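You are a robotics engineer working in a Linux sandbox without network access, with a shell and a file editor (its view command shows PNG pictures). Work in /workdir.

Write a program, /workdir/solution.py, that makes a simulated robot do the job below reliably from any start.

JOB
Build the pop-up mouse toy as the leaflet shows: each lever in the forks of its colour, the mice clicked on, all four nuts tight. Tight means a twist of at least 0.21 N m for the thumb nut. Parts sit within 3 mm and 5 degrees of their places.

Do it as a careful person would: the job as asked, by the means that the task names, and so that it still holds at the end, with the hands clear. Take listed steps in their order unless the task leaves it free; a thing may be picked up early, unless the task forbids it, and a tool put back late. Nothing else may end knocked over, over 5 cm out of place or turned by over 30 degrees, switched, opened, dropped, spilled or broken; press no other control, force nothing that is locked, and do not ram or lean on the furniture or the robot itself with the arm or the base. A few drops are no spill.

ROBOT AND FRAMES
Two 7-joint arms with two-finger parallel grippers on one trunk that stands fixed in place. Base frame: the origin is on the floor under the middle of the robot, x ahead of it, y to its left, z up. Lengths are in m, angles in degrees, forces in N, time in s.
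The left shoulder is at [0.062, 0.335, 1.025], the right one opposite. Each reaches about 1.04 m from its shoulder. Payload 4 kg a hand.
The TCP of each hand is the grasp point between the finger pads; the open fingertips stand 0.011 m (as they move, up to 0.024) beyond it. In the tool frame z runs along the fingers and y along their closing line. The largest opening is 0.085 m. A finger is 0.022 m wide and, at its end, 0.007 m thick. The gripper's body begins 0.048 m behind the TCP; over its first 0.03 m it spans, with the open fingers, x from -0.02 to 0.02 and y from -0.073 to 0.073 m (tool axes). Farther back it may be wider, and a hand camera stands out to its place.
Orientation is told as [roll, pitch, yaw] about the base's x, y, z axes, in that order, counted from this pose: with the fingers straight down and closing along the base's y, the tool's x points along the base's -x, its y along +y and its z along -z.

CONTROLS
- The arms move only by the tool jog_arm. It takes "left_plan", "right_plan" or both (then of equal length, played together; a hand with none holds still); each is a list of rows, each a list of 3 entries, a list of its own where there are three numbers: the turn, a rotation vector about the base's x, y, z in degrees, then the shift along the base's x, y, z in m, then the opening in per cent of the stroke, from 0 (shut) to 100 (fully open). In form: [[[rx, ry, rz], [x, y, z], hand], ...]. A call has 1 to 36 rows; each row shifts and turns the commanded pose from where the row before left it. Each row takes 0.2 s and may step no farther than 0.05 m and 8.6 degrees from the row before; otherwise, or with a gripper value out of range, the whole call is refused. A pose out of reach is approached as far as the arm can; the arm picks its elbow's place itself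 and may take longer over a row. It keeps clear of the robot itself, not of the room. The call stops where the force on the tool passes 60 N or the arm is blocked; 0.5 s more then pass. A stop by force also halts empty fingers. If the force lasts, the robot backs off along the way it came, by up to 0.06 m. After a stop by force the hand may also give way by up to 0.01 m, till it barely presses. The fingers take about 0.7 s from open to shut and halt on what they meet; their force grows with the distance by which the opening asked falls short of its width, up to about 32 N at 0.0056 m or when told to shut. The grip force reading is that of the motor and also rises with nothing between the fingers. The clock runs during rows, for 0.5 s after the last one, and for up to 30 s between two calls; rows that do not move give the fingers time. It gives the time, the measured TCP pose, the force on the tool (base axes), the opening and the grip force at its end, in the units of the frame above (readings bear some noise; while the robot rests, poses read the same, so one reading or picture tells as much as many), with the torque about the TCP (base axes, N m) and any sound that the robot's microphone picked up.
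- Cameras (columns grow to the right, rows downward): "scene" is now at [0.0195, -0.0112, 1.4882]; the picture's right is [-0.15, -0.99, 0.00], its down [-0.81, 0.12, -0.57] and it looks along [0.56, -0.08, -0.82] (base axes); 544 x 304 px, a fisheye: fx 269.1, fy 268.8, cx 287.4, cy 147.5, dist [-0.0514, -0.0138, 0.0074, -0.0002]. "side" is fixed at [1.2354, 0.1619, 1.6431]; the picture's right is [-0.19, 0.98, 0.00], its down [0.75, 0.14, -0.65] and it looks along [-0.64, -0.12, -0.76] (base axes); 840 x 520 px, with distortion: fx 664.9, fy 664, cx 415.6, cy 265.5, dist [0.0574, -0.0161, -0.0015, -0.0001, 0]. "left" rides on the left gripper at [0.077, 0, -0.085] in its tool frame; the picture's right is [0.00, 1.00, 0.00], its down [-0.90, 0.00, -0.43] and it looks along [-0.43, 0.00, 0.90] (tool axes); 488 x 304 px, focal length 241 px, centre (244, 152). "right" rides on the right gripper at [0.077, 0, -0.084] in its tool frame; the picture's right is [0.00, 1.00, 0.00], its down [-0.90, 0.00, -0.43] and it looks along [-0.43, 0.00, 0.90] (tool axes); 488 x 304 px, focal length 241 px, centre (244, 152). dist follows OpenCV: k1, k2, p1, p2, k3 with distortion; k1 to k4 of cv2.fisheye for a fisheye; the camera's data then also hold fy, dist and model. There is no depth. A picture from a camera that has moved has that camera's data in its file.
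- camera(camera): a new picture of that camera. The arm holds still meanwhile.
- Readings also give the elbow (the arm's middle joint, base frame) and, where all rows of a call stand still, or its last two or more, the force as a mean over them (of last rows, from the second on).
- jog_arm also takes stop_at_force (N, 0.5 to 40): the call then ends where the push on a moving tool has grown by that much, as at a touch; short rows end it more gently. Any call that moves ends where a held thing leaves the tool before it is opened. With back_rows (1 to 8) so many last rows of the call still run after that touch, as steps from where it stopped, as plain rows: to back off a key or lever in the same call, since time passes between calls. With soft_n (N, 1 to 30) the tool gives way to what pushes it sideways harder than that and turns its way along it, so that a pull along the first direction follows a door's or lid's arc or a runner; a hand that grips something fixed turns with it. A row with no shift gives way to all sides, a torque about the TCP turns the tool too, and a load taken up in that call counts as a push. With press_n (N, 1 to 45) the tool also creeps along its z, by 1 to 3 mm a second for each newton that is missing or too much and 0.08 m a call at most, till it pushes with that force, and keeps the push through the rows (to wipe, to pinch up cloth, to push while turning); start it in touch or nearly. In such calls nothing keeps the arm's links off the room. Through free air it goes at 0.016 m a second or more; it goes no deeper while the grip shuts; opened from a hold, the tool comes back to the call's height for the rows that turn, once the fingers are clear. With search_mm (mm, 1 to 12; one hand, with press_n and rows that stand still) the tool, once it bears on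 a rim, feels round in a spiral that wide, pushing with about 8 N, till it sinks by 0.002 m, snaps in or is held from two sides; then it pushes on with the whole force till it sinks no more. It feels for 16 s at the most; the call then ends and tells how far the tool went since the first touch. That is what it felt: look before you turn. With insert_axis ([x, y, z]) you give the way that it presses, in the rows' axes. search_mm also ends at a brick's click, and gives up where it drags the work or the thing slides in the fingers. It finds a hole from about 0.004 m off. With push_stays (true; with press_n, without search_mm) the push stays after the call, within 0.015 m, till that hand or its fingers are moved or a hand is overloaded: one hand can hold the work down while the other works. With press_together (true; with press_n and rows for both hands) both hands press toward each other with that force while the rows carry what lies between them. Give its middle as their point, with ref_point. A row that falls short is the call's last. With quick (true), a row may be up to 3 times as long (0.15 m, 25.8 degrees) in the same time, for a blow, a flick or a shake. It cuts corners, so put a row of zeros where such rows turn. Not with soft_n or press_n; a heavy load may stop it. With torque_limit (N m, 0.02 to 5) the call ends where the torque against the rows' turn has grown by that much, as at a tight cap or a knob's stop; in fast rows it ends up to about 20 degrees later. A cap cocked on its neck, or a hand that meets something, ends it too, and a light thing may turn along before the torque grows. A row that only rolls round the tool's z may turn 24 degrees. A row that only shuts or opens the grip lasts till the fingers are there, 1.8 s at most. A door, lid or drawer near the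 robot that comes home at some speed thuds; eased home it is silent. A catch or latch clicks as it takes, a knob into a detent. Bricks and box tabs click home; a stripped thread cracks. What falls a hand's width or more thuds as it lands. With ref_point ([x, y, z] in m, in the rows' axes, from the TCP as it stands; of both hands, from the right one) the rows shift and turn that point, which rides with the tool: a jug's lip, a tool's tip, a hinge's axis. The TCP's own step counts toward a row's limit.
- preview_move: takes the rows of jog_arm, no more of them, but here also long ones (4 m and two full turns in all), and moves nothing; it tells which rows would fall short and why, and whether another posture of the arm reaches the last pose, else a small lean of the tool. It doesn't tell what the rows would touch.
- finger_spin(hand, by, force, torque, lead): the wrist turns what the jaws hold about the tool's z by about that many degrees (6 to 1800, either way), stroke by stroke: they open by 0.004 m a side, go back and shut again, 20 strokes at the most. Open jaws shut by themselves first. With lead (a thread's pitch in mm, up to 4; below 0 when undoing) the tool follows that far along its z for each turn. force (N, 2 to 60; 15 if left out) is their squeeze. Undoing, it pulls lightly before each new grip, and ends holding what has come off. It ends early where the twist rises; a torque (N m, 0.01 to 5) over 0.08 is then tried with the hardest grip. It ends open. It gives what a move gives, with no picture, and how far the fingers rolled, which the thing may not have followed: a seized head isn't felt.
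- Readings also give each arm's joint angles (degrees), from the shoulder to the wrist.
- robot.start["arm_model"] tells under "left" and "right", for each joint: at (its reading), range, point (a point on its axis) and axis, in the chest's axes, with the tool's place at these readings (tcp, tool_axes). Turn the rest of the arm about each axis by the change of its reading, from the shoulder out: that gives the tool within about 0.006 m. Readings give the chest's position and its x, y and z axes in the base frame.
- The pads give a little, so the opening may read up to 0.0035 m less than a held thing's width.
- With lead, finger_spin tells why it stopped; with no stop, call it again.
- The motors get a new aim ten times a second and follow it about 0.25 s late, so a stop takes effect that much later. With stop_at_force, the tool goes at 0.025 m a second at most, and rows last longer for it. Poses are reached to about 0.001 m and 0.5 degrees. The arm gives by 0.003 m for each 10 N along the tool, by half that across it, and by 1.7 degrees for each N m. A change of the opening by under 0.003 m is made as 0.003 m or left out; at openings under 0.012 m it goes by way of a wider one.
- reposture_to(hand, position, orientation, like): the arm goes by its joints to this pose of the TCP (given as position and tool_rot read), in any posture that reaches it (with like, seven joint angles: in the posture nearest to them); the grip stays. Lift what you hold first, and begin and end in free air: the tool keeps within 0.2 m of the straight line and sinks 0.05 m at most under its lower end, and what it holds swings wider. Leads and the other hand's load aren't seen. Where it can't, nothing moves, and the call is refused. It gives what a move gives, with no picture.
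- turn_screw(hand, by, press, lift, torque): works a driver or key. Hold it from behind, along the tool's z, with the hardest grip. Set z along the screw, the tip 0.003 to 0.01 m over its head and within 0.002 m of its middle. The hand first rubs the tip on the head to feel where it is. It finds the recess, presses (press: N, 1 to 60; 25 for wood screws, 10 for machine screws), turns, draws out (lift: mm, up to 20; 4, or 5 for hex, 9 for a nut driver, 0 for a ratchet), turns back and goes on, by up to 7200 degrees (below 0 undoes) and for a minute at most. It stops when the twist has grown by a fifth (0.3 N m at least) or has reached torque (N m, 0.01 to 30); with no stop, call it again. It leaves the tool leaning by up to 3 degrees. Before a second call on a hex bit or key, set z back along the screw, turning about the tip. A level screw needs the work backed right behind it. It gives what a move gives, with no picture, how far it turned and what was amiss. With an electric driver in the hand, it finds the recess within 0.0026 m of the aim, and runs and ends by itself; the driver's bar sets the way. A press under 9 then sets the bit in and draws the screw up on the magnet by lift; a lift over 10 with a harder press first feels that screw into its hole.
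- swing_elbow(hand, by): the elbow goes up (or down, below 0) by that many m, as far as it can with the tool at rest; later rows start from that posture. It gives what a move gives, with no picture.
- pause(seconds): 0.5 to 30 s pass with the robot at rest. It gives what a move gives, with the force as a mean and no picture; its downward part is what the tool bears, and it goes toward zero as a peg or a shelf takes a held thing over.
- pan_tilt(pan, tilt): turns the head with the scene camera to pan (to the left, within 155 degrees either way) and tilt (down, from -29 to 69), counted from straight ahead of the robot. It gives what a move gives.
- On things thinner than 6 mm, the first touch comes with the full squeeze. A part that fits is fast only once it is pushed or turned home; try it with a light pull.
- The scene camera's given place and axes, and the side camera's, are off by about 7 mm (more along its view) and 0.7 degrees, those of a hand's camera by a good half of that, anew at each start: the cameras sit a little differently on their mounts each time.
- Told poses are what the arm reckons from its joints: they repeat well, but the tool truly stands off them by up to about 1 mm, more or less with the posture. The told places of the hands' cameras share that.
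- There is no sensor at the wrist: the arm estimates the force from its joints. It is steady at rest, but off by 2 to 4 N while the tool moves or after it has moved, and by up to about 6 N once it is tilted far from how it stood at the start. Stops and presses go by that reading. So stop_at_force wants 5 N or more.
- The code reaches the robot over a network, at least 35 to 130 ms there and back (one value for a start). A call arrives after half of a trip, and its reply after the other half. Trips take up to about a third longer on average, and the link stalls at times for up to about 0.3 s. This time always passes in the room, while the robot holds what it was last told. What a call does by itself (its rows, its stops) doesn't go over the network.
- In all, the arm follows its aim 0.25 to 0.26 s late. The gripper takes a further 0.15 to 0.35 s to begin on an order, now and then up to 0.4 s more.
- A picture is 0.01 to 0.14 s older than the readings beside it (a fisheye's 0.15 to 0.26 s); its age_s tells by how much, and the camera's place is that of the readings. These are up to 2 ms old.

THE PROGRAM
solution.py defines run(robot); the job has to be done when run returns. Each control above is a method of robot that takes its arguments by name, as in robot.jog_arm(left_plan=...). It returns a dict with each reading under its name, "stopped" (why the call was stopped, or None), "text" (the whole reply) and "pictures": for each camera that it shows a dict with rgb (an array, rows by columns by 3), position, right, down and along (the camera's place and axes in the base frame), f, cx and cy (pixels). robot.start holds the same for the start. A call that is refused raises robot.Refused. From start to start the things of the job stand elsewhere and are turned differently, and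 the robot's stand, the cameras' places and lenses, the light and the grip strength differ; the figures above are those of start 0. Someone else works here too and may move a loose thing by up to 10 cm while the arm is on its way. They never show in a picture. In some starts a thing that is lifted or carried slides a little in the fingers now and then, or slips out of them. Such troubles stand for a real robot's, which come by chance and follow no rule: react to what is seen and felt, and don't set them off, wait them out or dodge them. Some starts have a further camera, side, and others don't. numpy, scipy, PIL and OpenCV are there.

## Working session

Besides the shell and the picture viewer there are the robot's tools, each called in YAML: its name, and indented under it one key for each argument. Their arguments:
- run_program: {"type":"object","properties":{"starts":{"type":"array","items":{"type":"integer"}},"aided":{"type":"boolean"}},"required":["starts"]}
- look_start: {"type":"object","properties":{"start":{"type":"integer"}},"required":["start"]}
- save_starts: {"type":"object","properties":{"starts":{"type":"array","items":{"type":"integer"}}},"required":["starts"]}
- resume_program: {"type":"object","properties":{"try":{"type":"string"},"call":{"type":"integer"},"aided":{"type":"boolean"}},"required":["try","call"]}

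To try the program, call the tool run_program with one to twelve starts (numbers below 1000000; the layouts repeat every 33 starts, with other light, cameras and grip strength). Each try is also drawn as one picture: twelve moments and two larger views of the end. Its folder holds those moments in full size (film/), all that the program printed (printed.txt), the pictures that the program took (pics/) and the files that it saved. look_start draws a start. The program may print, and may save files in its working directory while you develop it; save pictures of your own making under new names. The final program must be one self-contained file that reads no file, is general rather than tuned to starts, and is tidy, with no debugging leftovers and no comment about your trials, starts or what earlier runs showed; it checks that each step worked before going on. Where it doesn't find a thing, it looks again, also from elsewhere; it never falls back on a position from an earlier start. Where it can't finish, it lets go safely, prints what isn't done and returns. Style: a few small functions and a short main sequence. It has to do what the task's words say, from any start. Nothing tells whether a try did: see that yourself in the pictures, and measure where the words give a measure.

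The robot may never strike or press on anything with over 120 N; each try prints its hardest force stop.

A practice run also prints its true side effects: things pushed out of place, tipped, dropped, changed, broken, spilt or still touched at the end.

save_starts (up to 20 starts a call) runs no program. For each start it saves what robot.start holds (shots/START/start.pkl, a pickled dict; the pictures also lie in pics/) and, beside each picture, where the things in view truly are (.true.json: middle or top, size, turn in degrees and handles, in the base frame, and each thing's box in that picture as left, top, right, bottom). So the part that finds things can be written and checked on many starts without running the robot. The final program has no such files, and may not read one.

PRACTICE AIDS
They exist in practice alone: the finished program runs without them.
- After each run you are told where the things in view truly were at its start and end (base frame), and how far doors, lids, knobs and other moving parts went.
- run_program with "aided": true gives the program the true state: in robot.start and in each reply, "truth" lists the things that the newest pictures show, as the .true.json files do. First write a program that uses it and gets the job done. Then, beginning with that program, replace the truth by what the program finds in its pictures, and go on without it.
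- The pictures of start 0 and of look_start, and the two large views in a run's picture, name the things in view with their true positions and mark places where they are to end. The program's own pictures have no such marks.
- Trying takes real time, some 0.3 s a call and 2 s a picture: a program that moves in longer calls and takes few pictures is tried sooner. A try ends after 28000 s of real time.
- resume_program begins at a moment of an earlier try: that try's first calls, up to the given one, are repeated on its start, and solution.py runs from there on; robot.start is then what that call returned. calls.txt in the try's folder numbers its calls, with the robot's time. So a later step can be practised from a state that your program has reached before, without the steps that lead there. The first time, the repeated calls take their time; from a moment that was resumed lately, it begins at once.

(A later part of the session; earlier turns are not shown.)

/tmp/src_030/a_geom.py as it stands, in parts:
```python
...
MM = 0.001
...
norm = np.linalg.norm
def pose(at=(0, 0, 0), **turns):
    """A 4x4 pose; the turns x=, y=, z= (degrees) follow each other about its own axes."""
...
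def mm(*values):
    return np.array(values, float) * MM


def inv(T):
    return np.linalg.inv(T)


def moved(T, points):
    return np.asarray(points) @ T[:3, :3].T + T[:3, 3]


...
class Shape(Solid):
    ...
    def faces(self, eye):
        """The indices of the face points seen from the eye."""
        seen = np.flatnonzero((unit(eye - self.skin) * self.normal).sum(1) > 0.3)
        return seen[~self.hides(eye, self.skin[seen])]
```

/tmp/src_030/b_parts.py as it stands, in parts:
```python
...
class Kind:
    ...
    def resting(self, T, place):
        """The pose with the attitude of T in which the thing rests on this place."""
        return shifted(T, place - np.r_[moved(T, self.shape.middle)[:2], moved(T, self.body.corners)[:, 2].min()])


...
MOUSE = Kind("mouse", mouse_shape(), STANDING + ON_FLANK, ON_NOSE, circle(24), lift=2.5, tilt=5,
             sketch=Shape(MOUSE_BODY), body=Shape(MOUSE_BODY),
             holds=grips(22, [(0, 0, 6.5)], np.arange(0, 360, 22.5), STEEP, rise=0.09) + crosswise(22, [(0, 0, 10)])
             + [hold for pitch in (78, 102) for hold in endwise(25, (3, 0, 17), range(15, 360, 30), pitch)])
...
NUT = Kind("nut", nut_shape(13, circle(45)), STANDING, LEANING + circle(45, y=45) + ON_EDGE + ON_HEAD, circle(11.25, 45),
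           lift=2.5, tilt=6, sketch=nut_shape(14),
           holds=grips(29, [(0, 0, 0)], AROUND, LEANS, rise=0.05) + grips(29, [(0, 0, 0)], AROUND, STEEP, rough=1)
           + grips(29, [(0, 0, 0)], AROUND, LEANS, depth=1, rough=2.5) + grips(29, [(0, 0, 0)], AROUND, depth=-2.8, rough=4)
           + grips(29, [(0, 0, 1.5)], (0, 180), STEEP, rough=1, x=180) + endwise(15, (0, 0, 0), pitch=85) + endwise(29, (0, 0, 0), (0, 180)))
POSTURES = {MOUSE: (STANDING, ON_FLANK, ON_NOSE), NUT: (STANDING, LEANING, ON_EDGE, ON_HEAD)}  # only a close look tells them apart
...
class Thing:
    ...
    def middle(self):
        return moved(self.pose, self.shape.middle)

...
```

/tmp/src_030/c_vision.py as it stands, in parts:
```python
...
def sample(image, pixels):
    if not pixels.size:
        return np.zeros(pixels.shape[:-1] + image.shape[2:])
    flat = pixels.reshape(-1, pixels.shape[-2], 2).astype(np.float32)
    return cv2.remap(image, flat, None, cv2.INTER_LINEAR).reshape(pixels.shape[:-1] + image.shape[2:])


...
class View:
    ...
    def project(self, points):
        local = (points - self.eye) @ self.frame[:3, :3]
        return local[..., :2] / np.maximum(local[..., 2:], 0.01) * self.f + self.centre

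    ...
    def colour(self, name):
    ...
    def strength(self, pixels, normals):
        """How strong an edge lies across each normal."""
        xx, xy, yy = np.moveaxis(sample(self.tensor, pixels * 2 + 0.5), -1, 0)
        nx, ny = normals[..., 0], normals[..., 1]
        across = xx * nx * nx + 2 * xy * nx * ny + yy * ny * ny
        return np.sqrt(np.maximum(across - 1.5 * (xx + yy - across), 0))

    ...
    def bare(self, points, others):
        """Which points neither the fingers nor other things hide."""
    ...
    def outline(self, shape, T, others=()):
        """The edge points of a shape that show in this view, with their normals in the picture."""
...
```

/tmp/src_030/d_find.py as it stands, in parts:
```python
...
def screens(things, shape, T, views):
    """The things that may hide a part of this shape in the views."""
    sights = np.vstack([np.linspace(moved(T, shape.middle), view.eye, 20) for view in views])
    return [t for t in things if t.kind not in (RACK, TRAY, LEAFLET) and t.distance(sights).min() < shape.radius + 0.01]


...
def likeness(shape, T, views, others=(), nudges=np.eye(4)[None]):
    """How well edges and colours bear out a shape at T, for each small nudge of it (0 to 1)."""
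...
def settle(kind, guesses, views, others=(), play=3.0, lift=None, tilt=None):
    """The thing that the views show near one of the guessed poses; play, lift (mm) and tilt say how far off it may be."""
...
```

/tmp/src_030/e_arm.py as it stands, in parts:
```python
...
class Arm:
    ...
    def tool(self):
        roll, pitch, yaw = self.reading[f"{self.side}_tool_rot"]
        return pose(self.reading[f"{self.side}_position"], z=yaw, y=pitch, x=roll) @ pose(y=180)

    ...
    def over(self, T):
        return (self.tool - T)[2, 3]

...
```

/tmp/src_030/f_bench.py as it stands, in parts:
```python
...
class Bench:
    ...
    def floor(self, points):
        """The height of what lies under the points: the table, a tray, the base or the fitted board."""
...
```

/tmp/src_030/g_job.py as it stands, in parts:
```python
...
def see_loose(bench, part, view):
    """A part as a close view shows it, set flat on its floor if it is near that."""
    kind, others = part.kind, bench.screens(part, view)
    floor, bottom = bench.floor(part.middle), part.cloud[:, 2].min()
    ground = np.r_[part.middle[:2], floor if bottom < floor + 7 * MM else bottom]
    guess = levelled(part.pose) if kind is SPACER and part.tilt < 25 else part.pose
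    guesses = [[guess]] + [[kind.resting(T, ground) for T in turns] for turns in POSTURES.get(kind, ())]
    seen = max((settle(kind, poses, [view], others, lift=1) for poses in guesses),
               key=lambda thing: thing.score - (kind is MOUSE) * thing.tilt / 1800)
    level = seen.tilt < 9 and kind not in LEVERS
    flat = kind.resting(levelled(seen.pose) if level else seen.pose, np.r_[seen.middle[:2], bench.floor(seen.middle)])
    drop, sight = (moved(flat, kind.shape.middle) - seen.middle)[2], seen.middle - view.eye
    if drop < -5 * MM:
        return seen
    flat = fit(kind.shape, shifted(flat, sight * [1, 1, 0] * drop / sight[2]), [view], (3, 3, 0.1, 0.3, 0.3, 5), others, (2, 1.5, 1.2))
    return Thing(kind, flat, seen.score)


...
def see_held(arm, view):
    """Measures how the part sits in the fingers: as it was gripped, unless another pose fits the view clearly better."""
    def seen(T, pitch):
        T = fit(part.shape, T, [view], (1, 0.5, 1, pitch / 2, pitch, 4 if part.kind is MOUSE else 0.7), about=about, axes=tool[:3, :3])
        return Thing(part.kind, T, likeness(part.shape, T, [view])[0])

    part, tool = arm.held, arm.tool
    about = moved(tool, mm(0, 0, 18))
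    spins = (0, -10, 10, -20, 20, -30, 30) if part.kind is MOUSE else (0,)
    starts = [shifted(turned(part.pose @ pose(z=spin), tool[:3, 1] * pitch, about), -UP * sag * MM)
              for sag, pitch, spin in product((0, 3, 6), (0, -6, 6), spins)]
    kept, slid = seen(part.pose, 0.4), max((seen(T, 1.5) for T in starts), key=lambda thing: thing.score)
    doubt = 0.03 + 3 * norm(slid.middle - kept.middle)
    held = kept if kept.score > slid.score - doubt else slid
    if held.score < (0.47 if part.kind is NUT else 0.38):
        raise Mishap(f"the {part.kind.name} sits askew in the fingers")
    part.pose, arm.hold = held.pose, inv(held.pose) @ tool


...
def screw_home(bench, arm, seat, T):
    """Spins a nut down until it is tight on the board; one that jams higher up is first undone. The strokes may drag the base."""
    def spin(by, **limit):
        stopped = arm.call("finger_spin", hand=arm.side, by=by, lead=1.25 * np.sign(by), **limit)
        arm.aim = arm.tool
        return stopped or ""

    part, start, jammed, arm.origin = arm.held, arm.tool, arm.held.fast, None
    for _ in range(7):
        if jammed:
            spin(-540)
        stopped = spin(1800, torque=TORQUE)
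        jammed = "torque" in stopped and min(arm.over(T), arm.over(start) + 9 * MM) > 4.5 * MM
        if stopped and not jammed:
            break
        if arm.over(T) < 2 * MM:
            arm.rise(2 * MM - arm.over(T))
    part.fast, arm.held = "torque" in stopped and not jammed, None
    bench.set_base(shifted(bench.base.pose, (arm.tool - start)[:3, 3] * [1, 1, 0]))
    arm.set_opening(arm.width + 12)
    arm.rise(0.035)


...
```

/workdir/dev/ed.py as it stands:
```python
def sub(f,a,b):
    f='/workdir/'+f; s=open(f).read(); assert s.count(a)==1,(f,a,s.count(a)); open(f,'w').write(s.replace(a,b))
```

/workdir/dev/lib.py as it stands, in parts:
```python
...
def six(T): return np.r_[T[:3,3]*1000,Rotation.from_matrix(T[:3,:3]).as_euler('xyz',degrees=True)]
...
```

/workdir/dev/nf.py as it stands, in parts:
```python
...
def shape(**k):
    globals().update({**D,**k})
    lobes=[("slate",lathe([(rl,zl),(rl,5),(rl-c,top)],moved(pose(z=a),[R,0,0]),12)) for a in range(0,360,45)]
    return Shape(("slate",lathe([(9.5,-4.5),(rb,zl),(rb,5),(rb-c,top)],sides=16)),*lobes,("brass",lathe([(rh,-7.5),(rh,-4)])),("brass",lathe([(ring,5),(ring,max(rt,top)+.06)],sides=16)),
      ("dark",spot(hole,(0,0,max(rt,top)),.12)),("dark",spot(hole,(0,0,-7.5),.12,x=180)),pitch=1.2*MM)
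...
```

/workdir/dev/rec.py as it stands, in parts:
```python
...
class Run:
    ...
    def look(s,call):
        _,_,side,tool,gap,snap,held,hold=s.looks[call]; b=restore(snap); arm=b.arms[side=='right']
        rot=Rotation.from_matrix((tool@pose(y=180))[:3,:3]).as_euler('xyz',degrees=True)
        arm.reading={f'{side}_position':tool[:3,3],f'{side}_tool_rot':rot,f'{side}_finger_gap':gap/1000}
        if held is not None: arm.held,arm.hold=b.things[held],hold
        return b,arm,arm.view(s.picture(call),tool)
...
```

```bash
cd /workdir/dev; export OMP_NUM_THREADS=1 OPENBLAS_NUM_THREADS=1; Z=1.6 C=1 python rec.py /tmp/a.png 030_start205 407; Z=1.6 C=1 python rec.py /tmp/b.png 030_start204 311; python - <<'E'
import cv2,numpy as np
cv2.imwrite('/tmp/o.png',np.hstack([cv2.imread('/tmp/a.png'),cv2.imread('/tmp/b.png')]))
E
cat > /tmp/t4.py <<'E'
import sys; sys.path.insert(0,'/workdir/dev')
from rec import *
r=Run('030_start205'); b,arm,v=r.look(407); part=min((t for t in b.loose if t.kind is NUT),key=lambda t:norm(t.middle-arm.tool[:3,3])); print(six(part.pose))
ground=np.r_[part.middle[:2],b.floor(part.middle)]
for poses in [[part.pose]]+[[NUT.resting(T,ground) for T in turns] for turns in POSTURES[NUT]]+[[pose(mm(533,-187.7,762.6))]]:
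    t=settle(NUT,poses,[v],b.screens(part,v),lift=1); print(six(t.pose),round(t.score,3))
r=Run('030_start204'); b,arm,v=r.look(311); p=arm.held; print(likeness(p.shape,p.pose,[v]))
k=p.shape.faces(moved(inv(p.pose),v.eye)); k=k[v.bare(moved(p.pose,p.shape.skin[k]),[])]
for n in ('grey','pink'):
    q=v.project(moved(p.pose,p.shape.skin[k][p.shape.colour[k]==n])); print(n,len(q),sample(v.colour(n),q).mean(),np.median(sample(v.hsv,q),0))
P,n=v.outline(p.shape,p.pose); g=v.strength(v.project(P),n); print(len(g),(g/(g+7)).mean())
E
python /tmp/t4.py
```

```text
[ 530.96 -188.53  761.53   -1.88    0.23  -10.02]
[ 535.08 -189.27  760.36    2.76   -2.3    36.15] 0.607
[ 535.15 -189.48  760.05    2.38   -2.45   35.99] 0.608
[ 534.33 -187.61  763.28    3.88    2.91   -9.69] 0.579
[ 521.77 -178.26  766.95   94.14   43.48   92.46] 0.614
[ 533.86 -187.31  761.06 -171.09   23.52  -54.35] 0.508
[ 535.54 -190.71  758.48   -0.52   -2.8    37.32] 0.594
[0.35]
grey 106 0.15150575 [36.26  0.21  0.09]
pink 15 0.084665105 [21.71  0.47  0.13]
138 0.5210498000387666
```

View /tmp/o.png

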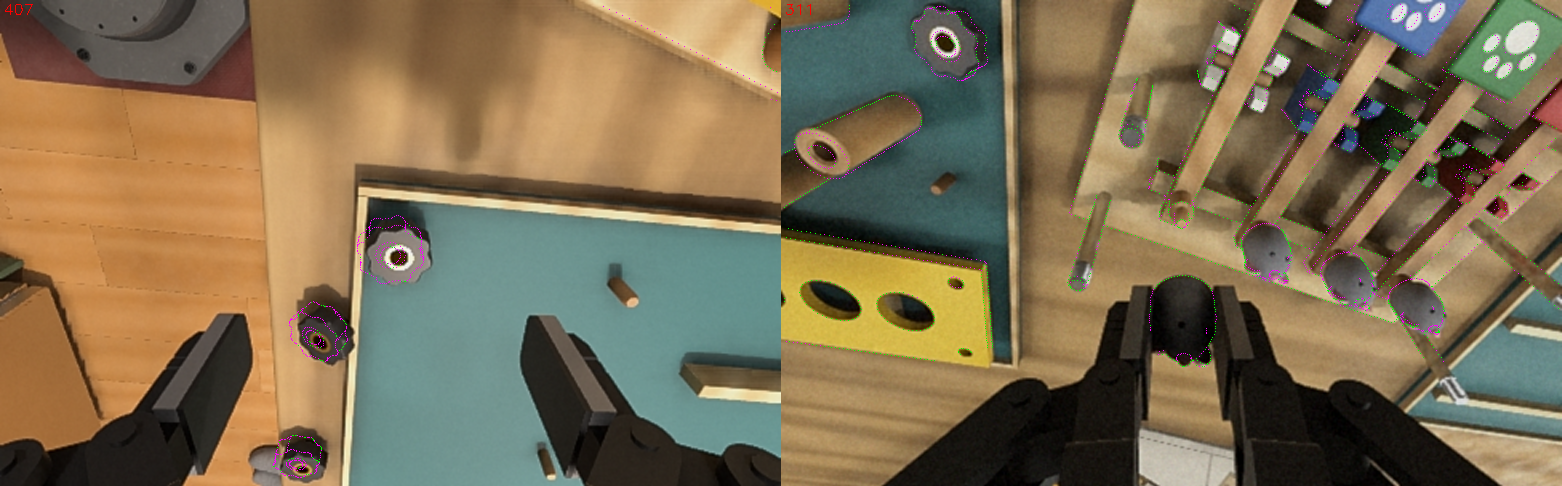

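```bash
cd /workdir/dev; export OMP_NUM_THREADS=1 OPENBLAS_NUM_THREADS=1; Z=1.6 C=1 python rec.py /tmp/o.png 026_start179 367; python - <<'E'
from rec import *
r=Run('026_start179'); b,arm,v=r.look(367); p=arm.held; print(likeness(p.shape,p.pose,[v]))
E
grep -l 'see_held: Mishap' ../runs/0[12]*/log.txt | xargs grep -B1 -h 'see_held: Mishap' | cut -c1-90; for f in ../runs/02[5-9]*/log.txt ../runs/03*/log.txt; do awk '/^== /{k=$2 $4} /^see_held/{ if (k ~ /^mouse/) {for(i=1;i<=NF;i++) if($i=="score") print $(i+1)}}' $f; done | sort -n | head -12 | tr '\n' ' '
```

```text
[0.31]
over [0.62460847 0.61123779 1.12877259]
!! see_held: Mishap the mouse sits askew in the fingers
--
  #366 t671 jog_ar l 4  p[652.4 -61.3 848.2] r[0.0 -9.5 33.5] F[0.5 -0.1 2.3] M[0.06 -0.01
!! see_held: Mishap the mouse sits askew in the fingers
0.39 0.43 0.45 0.50 0.50 0.50 0.50 0.52 0.54 0.54 0.54 0.56 
```

View /tmp/o.png

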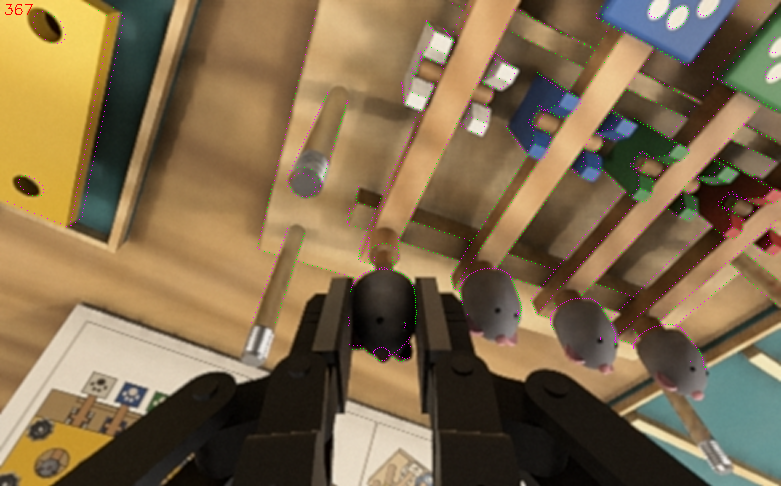

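```bash
cd /workdir; python - <<'E'
import sys; sys.path.insert(0,'/workdir/dev')
from ed import sub
sub('src/g_job.py','''    if held.score < (0.47 if part.kind is NUT else 0.38):
''','''    if held.score < {NUT: 0.47, MOUSE: 0.27}.get(part.kind, 0.38):  # a mouse loses its colours in the hand's shadow
''')
sub('src/g_job.py','''key=lambda thing: thing.score - (kind is MOUSE) * thing.tilt / 1800)''','''key=lambda thing: thing.score - (kind is MOUSE) * thing.tilt / 1800 - 4 * max(norm(thing.middle - part.middle) - 0.008, 0))''')
sub('src/g_job.py','''    part, start, jammed, arm.origin = arm.held, arm.tool, arm.held.fast, None
''','''    part, start, arm.origin = arm.held, arm.tool, None
    jammed, free_runs = part.fast, 0
''')
sub('src/g_job.py','''        jammed = "torque" in stopped and min(arm.over(T), arm.over(start) + 9 * MM) > 4.5 * MM
''','''        free_runs += not stopped
        jammed = "torque" in stopped and free_runs < 2 and min(arm.over(T), arm.over(start) + 9 * MM) > 4.5 * MM
''')
sub('src/g_job.py','''lead=1.25 * np.sign(by), **limit)''','''lead=1.25 if by > 0 else -1.25, **limit)''')
E
dev/build.sh; cp -r src /tmp/src_031
```

```text
1878 solution.py
```

run_program:
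  starts: [208,209,210,211,212,213,214,215]

```text
start 208: the program ran to its end; ended at 1946 s after 592 calls; force stops 0; side effects: none; picture: runs/031_start208/film.png
truly, at the start (base frame, m): toy base middle [0.606, -0.094, 0.795], turned -90.0 degrees; red paddle lever middle [0.604, 0.183, 0.78], turned -90.0 degrees; green paddle lever middle [0.542, 0.362, 0.776], turned 159.0 degrees; blue paddle lever middle [0.59, 0.11, 0.78], turned 83.0 degrees; white paddle lever middle [0.604, 0.247, 0.78], turned -90.0 degrees; wooden spacer middle [0.441, -0.149, 0.778], turned -175.0 degrees; wooden spacer middle [0.54, -0.363, 0.783], turned -90.0 degrees; wooden spacer middle [0.54, -0.427, 0.783], turned -90.0 degrees; wooden spacer middle [0.453, -0.565, 0.778], turned -40.0 degrees; cheese board middle [0.635, -0.395, 0.775], turned -90.0 degrees; mouse head middle [0.633, 0.321, 0.766], turned -36.0 degrees; mouse head middle [0.47, 0.247, 0.768], turned -90.0 degrees; mouse head middle [0.381, 0.131, 0.76], turned -155.0 degrees; mouse head middle [0.432, -0.073, 0.76], turned -140.0 degrees; thumb nut middle [0.551, -0.542, 0.76], turned 173.0 degrees; thumb nut middle [0.411, -0.223, 0.757], turned 15.0 degrees
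truly, at the end (base frame, m): toy base middle [0.606, -0.091, 0.795], turned -90.0 degrees; red paddle lever middle [0.572, -0.023, 0.795], turned -90.0 degrees; green paddle lever middle [0.572, -0.068, 0.795], turned -90.0 degrees; blue paddle lever middle [0.573, -0.114, 0.795], turned -90.0 degrees; white paddle lever middle [0.573, -0.161, 0.795], turned -90.0 degrees; wooden spacer middle [0.655, 0.012, 0.792], turned 98.0 degrees; wooden spacer middle [0.657, -0.195, 0.792], turned -54.0 degrees; wooden spacer middle [0.587, 0.012, 0.792], turned -37.0 degrees; wooden spacer middle [0.589, -0.195, 0.792], turned -37.0 degrees; cheese board middle [0.623, -0.091, 0.824], turned -90.0 degrees; mouse head middle [0.629, -0.161, 0.815], turned -89.0 degrees; mouse head middle [0.629, -0.113, 0.815], turned -90.0 degrees; mouse head middle [0.628, -0.068, 0.814], turned -92.0 degrees; mouse head middle [0.628, -0.022, 0.816], turned -90.0 degrees; thumb nut middle [0.589, -0.196, 0.835], turned -120.0 degrees; thumb nut middle [0.656, 0.013, 0.835], turned 106.0 degrees
Looking over the table again: the red lever was lost over its seat.
Looking over the table again: the fingers missed the nut.
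The toy is built.

start 209: the program ran to its end; ended at 1806 s after 501 calls; force stops 0; side effects: none; picture: runs/031_start209/film.png
truly, at the start (base frame, m): toy base middle [0.64, -0.049, 0.795], turned -109.0 degrees; red paddle lever middle [0.654, 0.233, 0.78], turned -90.0 degrees; green paddle lever middle [0.708, 0.43, 0.774], turned 140.0 degrees; blue paddle lever middle [0.56, 0.151, 0.774], turned 80.0 degrees; white paddle lever middle [0.654, 0.297, 0.78], turned -90.0 degrees; wooden spacer middle [0.432, -0.377, 0.778], turned 60.0 degrees; wooden spacer middle [0.59, -0.313, 0.783], turned -90.0 degrees; wooden spacer middle [0.59, -0.377, 0.783], turned -90.0 degrees; wooden spacer middle [0.526, -0.324, 0.783], turned -21.0 degrees; cheese board middle [0.685, -0.345, 0.775], turned -90.0 degrees; mouse head middle [0.431, 0.194, 0.76], turned -155.0 degrees; mouse head middle [0.52, 0.297, 0.768], turned -90.0 degrees; mouse head middle [0.459, 0.087, 0.761], turned 40.0 degrees; mouse head middle [0.465, 0.01, 0.761], turned 50.0 degrees; thumb nut middle [0.547, -0.229, 0.762], turned 163.0 degrees; thumb nut middle [0.544, -0.492, 0.76], turned 59.0 degrees
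truly, at the end (base frame, m): toy base middle [0.605, -0.047, 0.795], turned -109.0 degrees; red paddle lever middle [0.596, 0.03, 0.795], turned -109.0 degrees; green paddle lever middle [0.581, -0.014, 0.795], turned -109.0 degrees; blue paddle lever middle [0.566, -0.058, 0.795], turned -109.0 degrees; white paddle lever middle [0.551, -0.101, 0.795], turned -109.0 degrees; wooden spacer middle [0.555, -0.139, 0.792], turned 24.0 degrees; wooden spacer middle [0.686, 0.036, 0.792], turned -83.0 degrees; wooden spacer middle [0.622, 0.058, 0.792], turned -102.0 degrees; wooden spacer middle [0.62, -0.162, 0.792], turned -4.0 degrees; cheese board middle [0.621, -0.052, 0.824], turned -109.0 degrees; mouse head middle [0.619, -0.076, 0.814], turned -109.0 degrees; mouse head middle [0.604, -0.119, 0.815], turned -110.0 degrees; mouse head middle [0.634, -0.032, 0.815], turned -109.0 degrees; mouse head middle [0.649, 0.012, 0.814], turned -110.0 degrees; thumb nut middle [0.686, 0.036, 0.835], turned -170.0 degrees; thumb nut middle [0.622, 0.057, 0.835], turned 179.0 degrees
The toy is built.

start 210: the program ran to its end; ended at 2230 s after 750 calls; force stops 0; side effects: none; picture: runs/031_start210/film.png
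truly, at the start (base frame, m): toy base middle [0.703, -0.033, 0.795], turned -92.0 degrees; red paddle lever middle [0.704, 0.233, 0.78], turned -90.0 degrees; green paddle lever middle [0.494, 0.343, 0.766], turned -4.0 degrees; blue paddle lever middle [0.704, 0.169, 0.78], turned -90.0 degrees; white paddle lever middle [0.704, 0.297, 0.78], turned -90.0 degrees; wooden spacer middle [0.51, -0.081, 0.778], turned -47.0 degrees; wooden spacer middle [0.642, -0.32, 0.783], turned -90.0 degrees; wooden spacer middle [0.642, -0.384, 0.783], turned -90.0 degrees; wooden spacer middle [0.587, -0.5, 0.778], turned -69.0 degrees; cheese board middle [0.737, -0.353, 0.775], turned -90.0 degrees; mouse head middle [0.603, 0.459, 0.761], turned 138.0 degrees; mouse head middle [0.57, 0.297, 0.768], turned -90.0 degrees; mouse head middle [0.56, -0.033, 0.76], turned 179.0 degrees; mouse head middle [0.503, 0.076, 0.76], turned -130.0 degrees; thumb nut middle [0.552, -0.374, 0.762], turned -21.0 degrees; thumb nut middle [0.633, -0.473, 0.763], turned 20.0 degrees
truly, at the end (base frame, m): toy base middle [0.65, -0.029, 0.795], turned -95.0 degrees; red paddle lever middle [0.623, 0.042, 0.795], turned -96.0 degrees; green paddle lever middle [0.619, -0.004, 0.795], turned -95.0 degrees; blue paddle lever middle [0.614, -0.05, 0.795], turned -96.0 degrees; white paddle lever middle [0.61, -0.095, 0.795], turned -96.0 degrees; wooden spacer middle [0.709, 0.069, 0.792], turned -12.0 degrees; wooden spacer middle [0.642, 0.076, 0.792], turned -86.0 degrees; wooden spacer middle [0.623, -0.131, 0.792], turned -57.0 degrees; cheese board middle [0.667, -0.032, 0.824], turned -95.0 degrees; mouse head middle [0.665, -0.1, 0.815], turned -96.0 degrees; mouse head middle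 [0.67, -0.055, 0.814], turned -96.0 degrees; mouse head middle [0.674, -0.008, 0.814], turned -94.0 degrees; mouse head middle [0.679, 0.037, 0.815], turned -95.0 degrees; thumb nut middle [0.69, -0.138, 0.835], turned -20.0 degrees; thumb nut middle [0.623, -0.131, 0.835], turned -20.0 degrees; thumb nut middle [0.642, 0.076, 0.835], turned -82.0 degrees
Looking over the table again: the fingers met something beside the green lever.
Looking over the table again: the fingers met something beside the green lever.
Looking over the table again: the fingers met something beside the green lever.
Looking over the table again: no way to move the white lever.
The toy is built.

start 211: the program ran to its end; ended at 2846 s after 1083 calls; force stops 0; side effects: toy nut3 on the floor; picture: runs/031_start211/film.png
truly, at the start (base frame, m): toy base middle [0.639, -0.075, 0.795], turned -96.0 degrees; red paddle lever middle [0.654, 0.183, 0.78], turned -90.0 degrees; green paddle lever middle [0.701, 0.372, 0.775], turned -157.0 degrees; blue paddle lever middle [0.654, 0.119, 0.78], turned -90.0 degrees; white paddle lever middle [0.654, 0.247, 0.78], turned -90.0 degrees; wooden spacer middle [0.473, -0.595, 0.778], turned -43.0 degrees; wooden spacer middle [0.59, -0.363, 0.783], turned -90.0 degrees; wooden spacer middle [0.59, -0.427, 0.783], turned -90.0 degrees; wooden spacer middle [0.602, -0.514, 0.783], turned -147.0 degrees; cheese board middle [0.685, -0.395, 0.775], turned -90.0 degrees; mouse head middle [0.605, 0.291, 0.767], turned -153.0 degrees; mouse head middle [0.52, 0.247, 0.768], turned -90.0 degrees; mouse head middle [0.791, 0.058, 0.76], turned 18.0 degrees; mouse head middle [0.463, -0.021, 0.76], turned -171.0 degrees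; thumb nut middle [0.478, -0.109, 0.757], turned 125.0 degrees; thumb nut middle [0.71, -0.244, 0.757], turned -177.0 degrees
truly, at the end (base frame, m): toy base middle [0.654, -0.076, 0.795], turned -98.0 degrees; red paddle lever middle [0.63, -0.003, 0.795], turned -98.0 degrees; green paddle lever middle [0.623, -0.049, 0.795], turned -98.0 degrees; blue paddle lever middle [0.618, -0.094, 0.795], turned -98.0 degrees; white paddle lever middle [0.611, -0.14, 0.795], turned -98.0 degrees; wooden spacer middle [0.622, -0.177, 0.792], turned -45.0 degrees; wooden spacer middle [0.717, 0.02, 0.792], turned -92.0 degrees; wooden spacer middle [0.69, -0.186, 0.792], turned -53.0 degrees; wooden spacer middle [0.65, 0.029, 0.792], turned -100.0 degrees; cheese board middle [0.67, -0.079, 0.824], turned -98.0 degrees; mouse head middle [0.667, -0.148, 0.814], turned -98.0 degrees; mouse head middle [0.673, -0.101, 0.814], turned -97.0 degrees; mouse head middle [0.685, -0.011, 0.814], turned -98.0 degrees; mouse head middle [0.679, -0.057, 0.815], turned -97.0 degrees; thumb nut middle [0.69, -0.186, 0.835], turned 179.0 degrees; thumb nut middle [0.717, 0.021, 0.835], turned 98.0 degrees
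Looking over the table again: the nut is not where it was.
Looking over the table again: the nut is not where it was.
Looking over the table again: no nut is to be seen.
Looking over the table again: no nut is to be seen.
Looking over the table again: no nut is to be seen.
Looking over the table again: the toy has been pushed back to show what lies under its paddles.
Looking over the table again: the fingers met something beside the base.
Looking over the table again: the fingers met something beside the base.
Looking over the table again: the fingers met something beside the base.
Looking over the table again: the fingers met something beside the base.
Looking over the table again: the fingers met something beside the base.
Looking over the table again: the fingers met something beside the base.
Not fitted: front right nut

start 212: the program ran to its end; ended at 1501 s after 431 calls; force stops 0; side effects: none; picture: runs/031_start212/film.png
truly, at the start (base frame, m): toy base middle [0.62, 0.004, 0.795], turned -79.0 degrees; red paddle lever middle [0.654, 0.283, 0.78], turned -90.0 degrees; green paddle lever middle [0.5, 0.269, 0.776], turned 57.0 degrees; blue paddle lever middle [0.654, 0.219, 0.78], turned -90.0 degrees; white paddle lever middle [0.654, 0.347, 0.78], turned -90.0 degrees; wooden spacer middle [0.55, -0.396, 0.783], turned -134.0 degrees; wooden spacer middle [0.59, -0.263, 0.783], turned -90.0 degrees; wooden spacer middle [0.59, -0.327, 0.783], turned -90.0 degrees; wooden spacer middle [0.44, -0.314, 0.778], turned -118.0 degrees; cheese board middle [0.685, -0.295, 0.775], turned -90.0 degrees; mouse head middle [0.571, 0.491, 0.76], turned 137.0 degrees; mouse head middle [0.52, 0.347, 0.768], turned -90.0 degrees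; mouse head middle [0.485, 0.505, 0.76], turned 69.0 degrees; mouse head middle [0.633, 0.513, 0.76], turned 124.0 degrees; thumb nut middle [0.498, -0.234, 0.762], turned -23.0 degrees; thumb nut middle [0.475, -0.149, 0.76], turned 143.0 degrees
truly, at the end (base frame, m): toy base middle [0.617, 0.003, 0.795], turned -80.0 degrees; red paddle lever middle [0.572, 0.064, 0.795], turned -80.0 degrees; green paddle lever middle [0.579, 0.02, 0.795], turned -79.0 degrees; blue paddle lever middle [0.588, -0.026, 0.795], turned -79.0 degrees; white paddle lever middle [0.596, -0.071, 0.795], turned -79.0 degrees; wooden spacer middle [0.618, -0.103, 0.792], turned -128.0 degrees; wooden spacer middle [0.648, 0.114, 0.792], turned -48.0 degrees; wooden spacer middle [0.685, -0.09, 0.792], turned 169.0 degrees; wooden spacer middle [0.581, 0.102, 0.792], turned 1.0 degrees; cheese board middle [0.633, 0.005, 0.824], turned -79.0 degrees; mouse head middle [0.634, 0.031, 0.815], turned -79.0 degrees; mouse head middle [0.627, 0.075, 0.815], turned -80.0 degrees; mouse head middle [0.651, -0.061, 0.815], turned -79.0 degrees; mouse head middle [0.643, -0.015, 0.815], turned -79.0 degrees; thumb nut middle [0.581, 0.102, 0.835], turned -4.0 degrees; thumb nut middle [0.648, 0.114, 0.835], turned -158.0 degrees
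The toy is built.

start 213: the program ran to its end; ended at 1716 s after 479 calls; force stops 0; side effects: none; picture: runs/031_start213/film.png
truly, at the start (base frame, m): toy base middle [0.704, 0.108, 0.795], turned -89.0 degrees; red paddle lever middle [0.704, 0.383, 0.78], turned -90.0 degrees; green paddle lever middle [0.699, 0.563, 0.776], turned 157.0 degrees; blue paddle lever middle [0.651, 0.292, 0.777], turned -110.0 degrees; white paddle lever middle [0.704, 0.447, 0.78], turned -90.0 degrees; wooden spacer middle [0.636, -0.044, 0.778], turned 97.0 degrees; wooden spacer middle [0.64, -0.163, 0.783], turned -90.0 degrees; wooden spacer middle [0.64, -0.227, 0.783], turned -90.0 degrees; wooden spacer middle [0.62, -0.312, 0.783], turned 140.0 degrees; cheese board middle [0.735, -0.195, 0.775], turned -90.0 degrees; mouse head middle [0.535, 0.502, 0.765], turned 52.0 degrees; mouse head middle [0.57, 0.447, 0.768], turned -90.0 degrees; mouse head middle [0.54, 0.618, 0.76], turned 149.0 degrees; mouse head middle [0.61, 0.359, 0.765], turned 0.0 degrees; thumb nut middle [0.571, 0.091, 0.757], turned -126.0 degrees; thumb nut middle [0.62, -0.097, 0.762], turned 76.0 degrees
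truly, at the end (base frame, m): toy base middle [0.616, 0.112, 0.795], turned -89.0 degrees; red paddle lever middle [0.58, 0.18, 0.795], turned -91.0 degrees; green paddle lever middle [0.582, 0.134, 0.795], turned -89.0 degrees; blue paddle lever middle [0.582, 0.089, 0.795], turned -88.0 degrees; white paddle lever middle [0.583, 0.043, 0.795], turned -88.0 degrees; wooden spacer middle [0.664, 0.218, 0.792], turned 125.0 degrees; wooden spacer middle [0.668, 0.009, 0.792], turned -37.0 degrees; wooden spacer middle [0.596, 0.216, 0.792], turned -66.0 degrees; wooden spacer middle [0.6, 0.008, 0.792], turned 113.0 degrees; cheese board middle [0.631, 0.112, 0.824], turned -89.0 degrees; mouse head middle [0.638, 0.09, 0.815], turned -89.0 degrees; mouse head middle [0.638, 0.135, 0.815], turned -89.0 degrees; mouse head middle [0.639, 0.045, 0.815], turned -88.0 degrees; mouse head middle [0.636, 0.179, 0.814], turned -91.0 degrees; thumb nut middle [0.668, 0.009, 0.835], turned -173.0 degrees; thumb nut middle [0.664, 0.217, 0.835], turned 51.0 degrees
The toy is built.

start 214: the program ran to its end; ended at 1761 s after 510 calls; force stops 0; side effects: none; picture: runs/031_start214/film.png
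truly, at the start (base frame, m): toy base middle [0.686, -0.07, 0.795], turned -91.0 degrees; red paddle lever middle [0.704, 0.183, 0.78], turned -90.0 degrees; green paddle lever middle [0.568, 0.369, 0.775], turned 36.0 degrees; blue paddle lever middle [0.704, 0.119, 0.78], turned -90.0 degrees; white paddle lever middle [0.704, 0.247, 0.78], turned -90.0 degrees; wooden spacer middle [0.722, -0.553, 0.778], turned -51.0 degrees; wooden spacer middle [0.64, -0.363, 0.783], turned -90.0 degrees; wooden spacer middle [0.64, -0.427, 0.783], turned -90.0 degrees; wooden spacer middle [0.501, -0.39, 0.778], turned 29.0 degrees; cheese board middle [0.735, -0.395, 0.775], turned -90.0 degrees; mouse head middle [0.741, 0.391, 0.76], turned 75.0 degrees; mouse head middle [0.57, 0.247, 0.768], turned -90.0 degrees; mouse head middle [0.573, -0.096, 0.76], turned -154.0 degrees; mouse head middle [0.523, -0.018, 0.761], turned -171.0 degrees; thumb nut middle [0.576, -0.379, 0.762], turned -65.0 degrees; thumb nut middle [0.608, -0.541, 0.76], turned -177.0 degrees
truly, at the end (base frame, m): toy base middle [0.638, -0.07, 0.795], turned -92.0 degrees; red paddle lever middle [0.606, 0.0, 0.795], turned -92.0 degrees; green paddle lever middle [0.605, -0.045, 0.795], turned -92.0 degrees; blue paddle lever middle [0.604, -0.091, 0.795], turned -92.0 degrees; white paddle lever middle [0.602, -0.137, 0.795], turned -92.0 degrees; wooden spacer middle [0.617, -0.173, 0.792], turned -57.0 degrees; wooden spacer middle [0.692, 0.033, 0.792], turned -130.0 degrees; wooden spacer middle [0.686, -0.175, 0.792], turned -100.0 degrees; wooden spacer middle [0.623, 0.034, 0.792], turned 97.0 degrees; cheese board middle [0.654, -0.071, 0.824], turned -92.0 degrees; mouse head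 middle [0.658, -0.139, 0.814], turned -91.0 degrees; mouse head middle [0.66, -0.093, 0.815], turned -92.0 degrees; mouse head middle [0.662, -0.002, 0.815], turned -93.0 degrees; mouse head middle [0.661, -0.048, 0.816], turned -91.0 degrees; thumb nut middle [0.623, 0.035, 0.835], turned -78.0 degrees; thumb nut middle [0.617, -0.173, 0.835], turned -153.0 degrees
The toy is built.

start 215: the program did not end by itself; ended at 67 s after 44 calls; force stops 0; side effects: none; picture: runs/031_start215/film.png
truly, at the start (base frame, m): toy base middle [0.585, -0.041, 0.795], turned -91.0 degrees; red paddle lever middle [0.604, 0.233, 0.78], turned -90.0 degrees; green paddle lever middle [0.396, 0.275, 0.767], turned 7.0 degrees; blue paddle lever middle [0.604, 0.169, 0.78], turned -90.0 degrees; white paddle lever middle [0.604, 0.297, 0.78], turned -90.0 degrees; wooden spacer middle [0.419, -0.144, 0.778], turned -166.0 degrees; wooden spacer middle [0.54, -0.313, 0.783], turned -90.0 degrees; wooden spacer middle [0.54, -0.377, 0.783], turned -90.0 degrees; wooden spacer middle [0.385, -0.353, 0.778], turned -102.0 degrees; cheese board middle [0.635, -0.345, 0.775], turned -90.0 degrees; mouse head middle [0.617, 0.38, 0.765], turned -173.0 degrees; mouse head middle [0.47, 0.297, 0.768], turned -90.0 degrees; mouse head middle [0.493, 0.422, 0.76], turned -123.0 degrees; mouse head middle [0.442, 0.448, 0.76], turned 162.0 degrees; thumb nut middle [0.532, -0.224, 0.763], turned 61.0 degrees; thumb nut middle [0.716, -0.121, 0.757], turned 65.0 degrees
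truly, at the end (base frame, m): toy base middle [0.585, -0.041, 0.795], turned -91.0 degrees; red paddle lever middle [0.604, 0.233, 0.78], turned -90.0 degrees; green paddle lever middle [0.396, 0.275, 0.767], turned 7.0 degrees; blue paddle lever middle [0.604, 0.169, 0.78], turned -90.0 degrees; white paddle lever middle [0.604, 0.297, 0.78], turned -90.0 degrees; wooden spacer middle [0.419, -0.144, 0.778], turned -166.0 degrees; wooden spacer middle [0.54, -0.313, 0.783], turned -90.0 degrees; wooden spacer middle [0.54, -0.377, 0.783], turned -90.0 degrees; wooden spacer middle [0.385, -0.353, 0.778], turned -102.0 degrees; cheese board middle [0.635, -0.345, 0.775], turned -90.0 degrees; mouse head middle [0.617, 0.38, 0.765], turned -173.0 degrees; mouse head middle [0.47, 0.297, 0.768], turned -90.0 degrees; mouse head middle [0.493, 0.422, 0.76], turned -123.0 degrees; mouse head middle [0.442, 0.448, 0.76], turned 162.0 degrees; thumb nut middle [0.532, -0.224, 0.763], turned 61.0 degrees; thumb nut middle [0.716, -0.121, 0.757], turned 65.0 degrees
```

```bash
cd /workdir; ls runs | tail -12; ls runs/031_start215; cat runs/031_start215/printed.txt | tail -20; tail -20 runs/031_start215/log.txt | cut -c1-250; tail -5 runs/031_start215/calls.txt | cut -c1-200
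```

```text
030_start204
030_start205
030_start206
030_start207
031_start208
031_start209
031_start210
031_start211
031_start212
031_start213
031_start214
031_start215
calls.txt
film
film.png
log.txt
pics
printed.txt
solution.py
  #7 t22 jog_ar l 18  p[740.1 100.0 970.1] r[0.0 25.1 180.0] F[0.8 -0.9 -1.6] M[0.13 0.01 -0.01] g85.0 q[18 44 -9 60 20 54 -33]  
  #9 t25 jog_ar l 8  p[740.1 300.1 970.4] r[0.0 25.1 180.0] F[0.8 -1.7 -0.8] M[0.28 0.04 0.00] g85.0 q[-5 38 -15 73 16 46 -14]  
  #11 t27 jog_ar l 8  p[740.3 500.1 969.9] r[0.0 25.1 -180.0] F[0.2 -1.7 0.3] M[0.16 0.04 -0.07] g85.0 q[-28 43 -22 66 12 49 9]  
  #13 t29 jog_ar l 7  p[579.5 500.0 969.9] r[0.0 25.1 180.0] F[0.1 0.4 -0.6] M[0.07 0.08 -0.09] g85.0 q[-44 25 -28 99 5 35 17]  
  #15 t31 jog_ar l 8  p[580.0 300.2 970.6] r[0.0 25.1 180.0] F[1.2 0.6 0.6] M[-0.12 0.17 -0.09] g85.0 q[-11 19 -20 106 17 32 -19]  
  #17 t33 jog_ar l 8  p[579.8 99.8 969.6] r[0.0 25.1 180.0] F[0.4 -1.9 -1.0] M[0.28 0.09 0.06] g85.0 q[22 26 -13 94 28 42 -50]  
  #19 t35 jog_ar l 7  p[420.5 100.5 970.2] r[0.0 25.1 -180.0] F[1.9 -0.3 -1.5] M[0.26 0.14 -0.06] g85.0 q[34 10 -13 117 32 40 -69]  
  #21 t38 jog_ar l 8  p[420.0 299.8 969.7] r[0.0 25.1 -180.0] F[-0.6 0.8 -1.0] M[-0.20 -0.29 -0.16] g85.0 q[10 -2 2 131 7 27 -13]  
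  #23 t40 jog_ar l 8  p[420.0 500.0 969.8] r[0.0 25.1 180.0] F[0.1 -2.0 0.6] M[0.16 -0.07 0.11] g85.0 q[-10 5 29 124 -31 36 62]  
  #25 t43 jog_ar l 8  p[399.9 559.4 1000.2] r[0.1 -0.2 -155.1] F[0.9 -1.2 0.2] M[0.09 0.12 0.03] g85.0 q[-7 18 37 96 -12 69 22]  
  #26 t48 jog_ar r 18  p[740.1 -98.9 970.1] r[0.4 25.0 179.9] F[-1.2 2.2 -0.7] M[0.04 -0.27 -0.41] g85.0 q[35 45 28 61 -14 54 -14]  
  #28 t50 jog_ar r 8  p[739.7 -300.0 970.0] r[0.0 25.0 -179.8] F[-2.0 1.7 1.0] M[0.07 -0.23 -0.29] g85.0 q[14 38 20 74 -17 46 9]  
  #30 t52 jog_ar r 8  p[740.4 -500.1 970.2] r[0.1 25.1 179.9] F[-1.3 2.8 0.6] M[-0.37 -0.08 -0.29] g85.0 q[-10 41 16 67 -23 51 30]  
  #32 t54 jog_ar r 7  p[580.0 -500.1 970.2] r[0.1 25.1 179.9] F[-0.5 -0.1 0.1] M[0.42 0.15 -0.15] g85.0 q[-14 22 14 100 -26 38 43]  
  #34 t56 jog_ar r 8  p[579.8 -299.8 969.9] r[0.2 25.1 179.9] F[-1.4 0.7 0.2] M[0.28 -0.33 -0.33] g85.0 q[20 18 20 107 -10 32 5]  
  #36 t59 jog_ar r 8  p[580.3 -99.6 970.1] r[-0.1 25.1 180.0] F[-1.6 0.9 -1.2] M[0.32 -0.36 -0.29] g85.0 q[49 26 27 95 -1 38 -26]  
  #38 t61 jog_ar r 7  p[420.1 -99.7 970.0] r[0.1 24.8 -179.8] F[-0.1 0.2 -1.7] M[0.14 -0.07 -0.21] g85.0 q[74 11 35 118 17 36 -53]  
  #40 t63 jog_ar r 8  p[420.3 -300.5 969.9] r[0.1 24.8 -179.8] F[-1.4 3.3 -0.1] M[-0.23 -0.25 -0.27] g85.0 q[62 -5 52 132 17 28 -22]  
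  #42 t65 jog_ar r 8  p[419.5 -500.4 970.1] r[0.1 24.8 -179.8] F[-1.9 2.2 -1.3] M[0.21 -0.20 -0.20] g85.0 q[72 -20 94 124 17 32 14]  
  #44 t67 jog_ar r 8  p[400.3 -560.0 1000.1] r[-0.1 -0.1 154.8] F[-1.9 0.1 0.7] M[0.23 -0.41 -0.18] g85.0 q[102 -25 121 97 22 71 -11]  
40 62.9 s jog_arm
41 63.0 s camera
42 65.1 s jog_arm
43 65.2 s camera
44 67.3 s jog_arm
```

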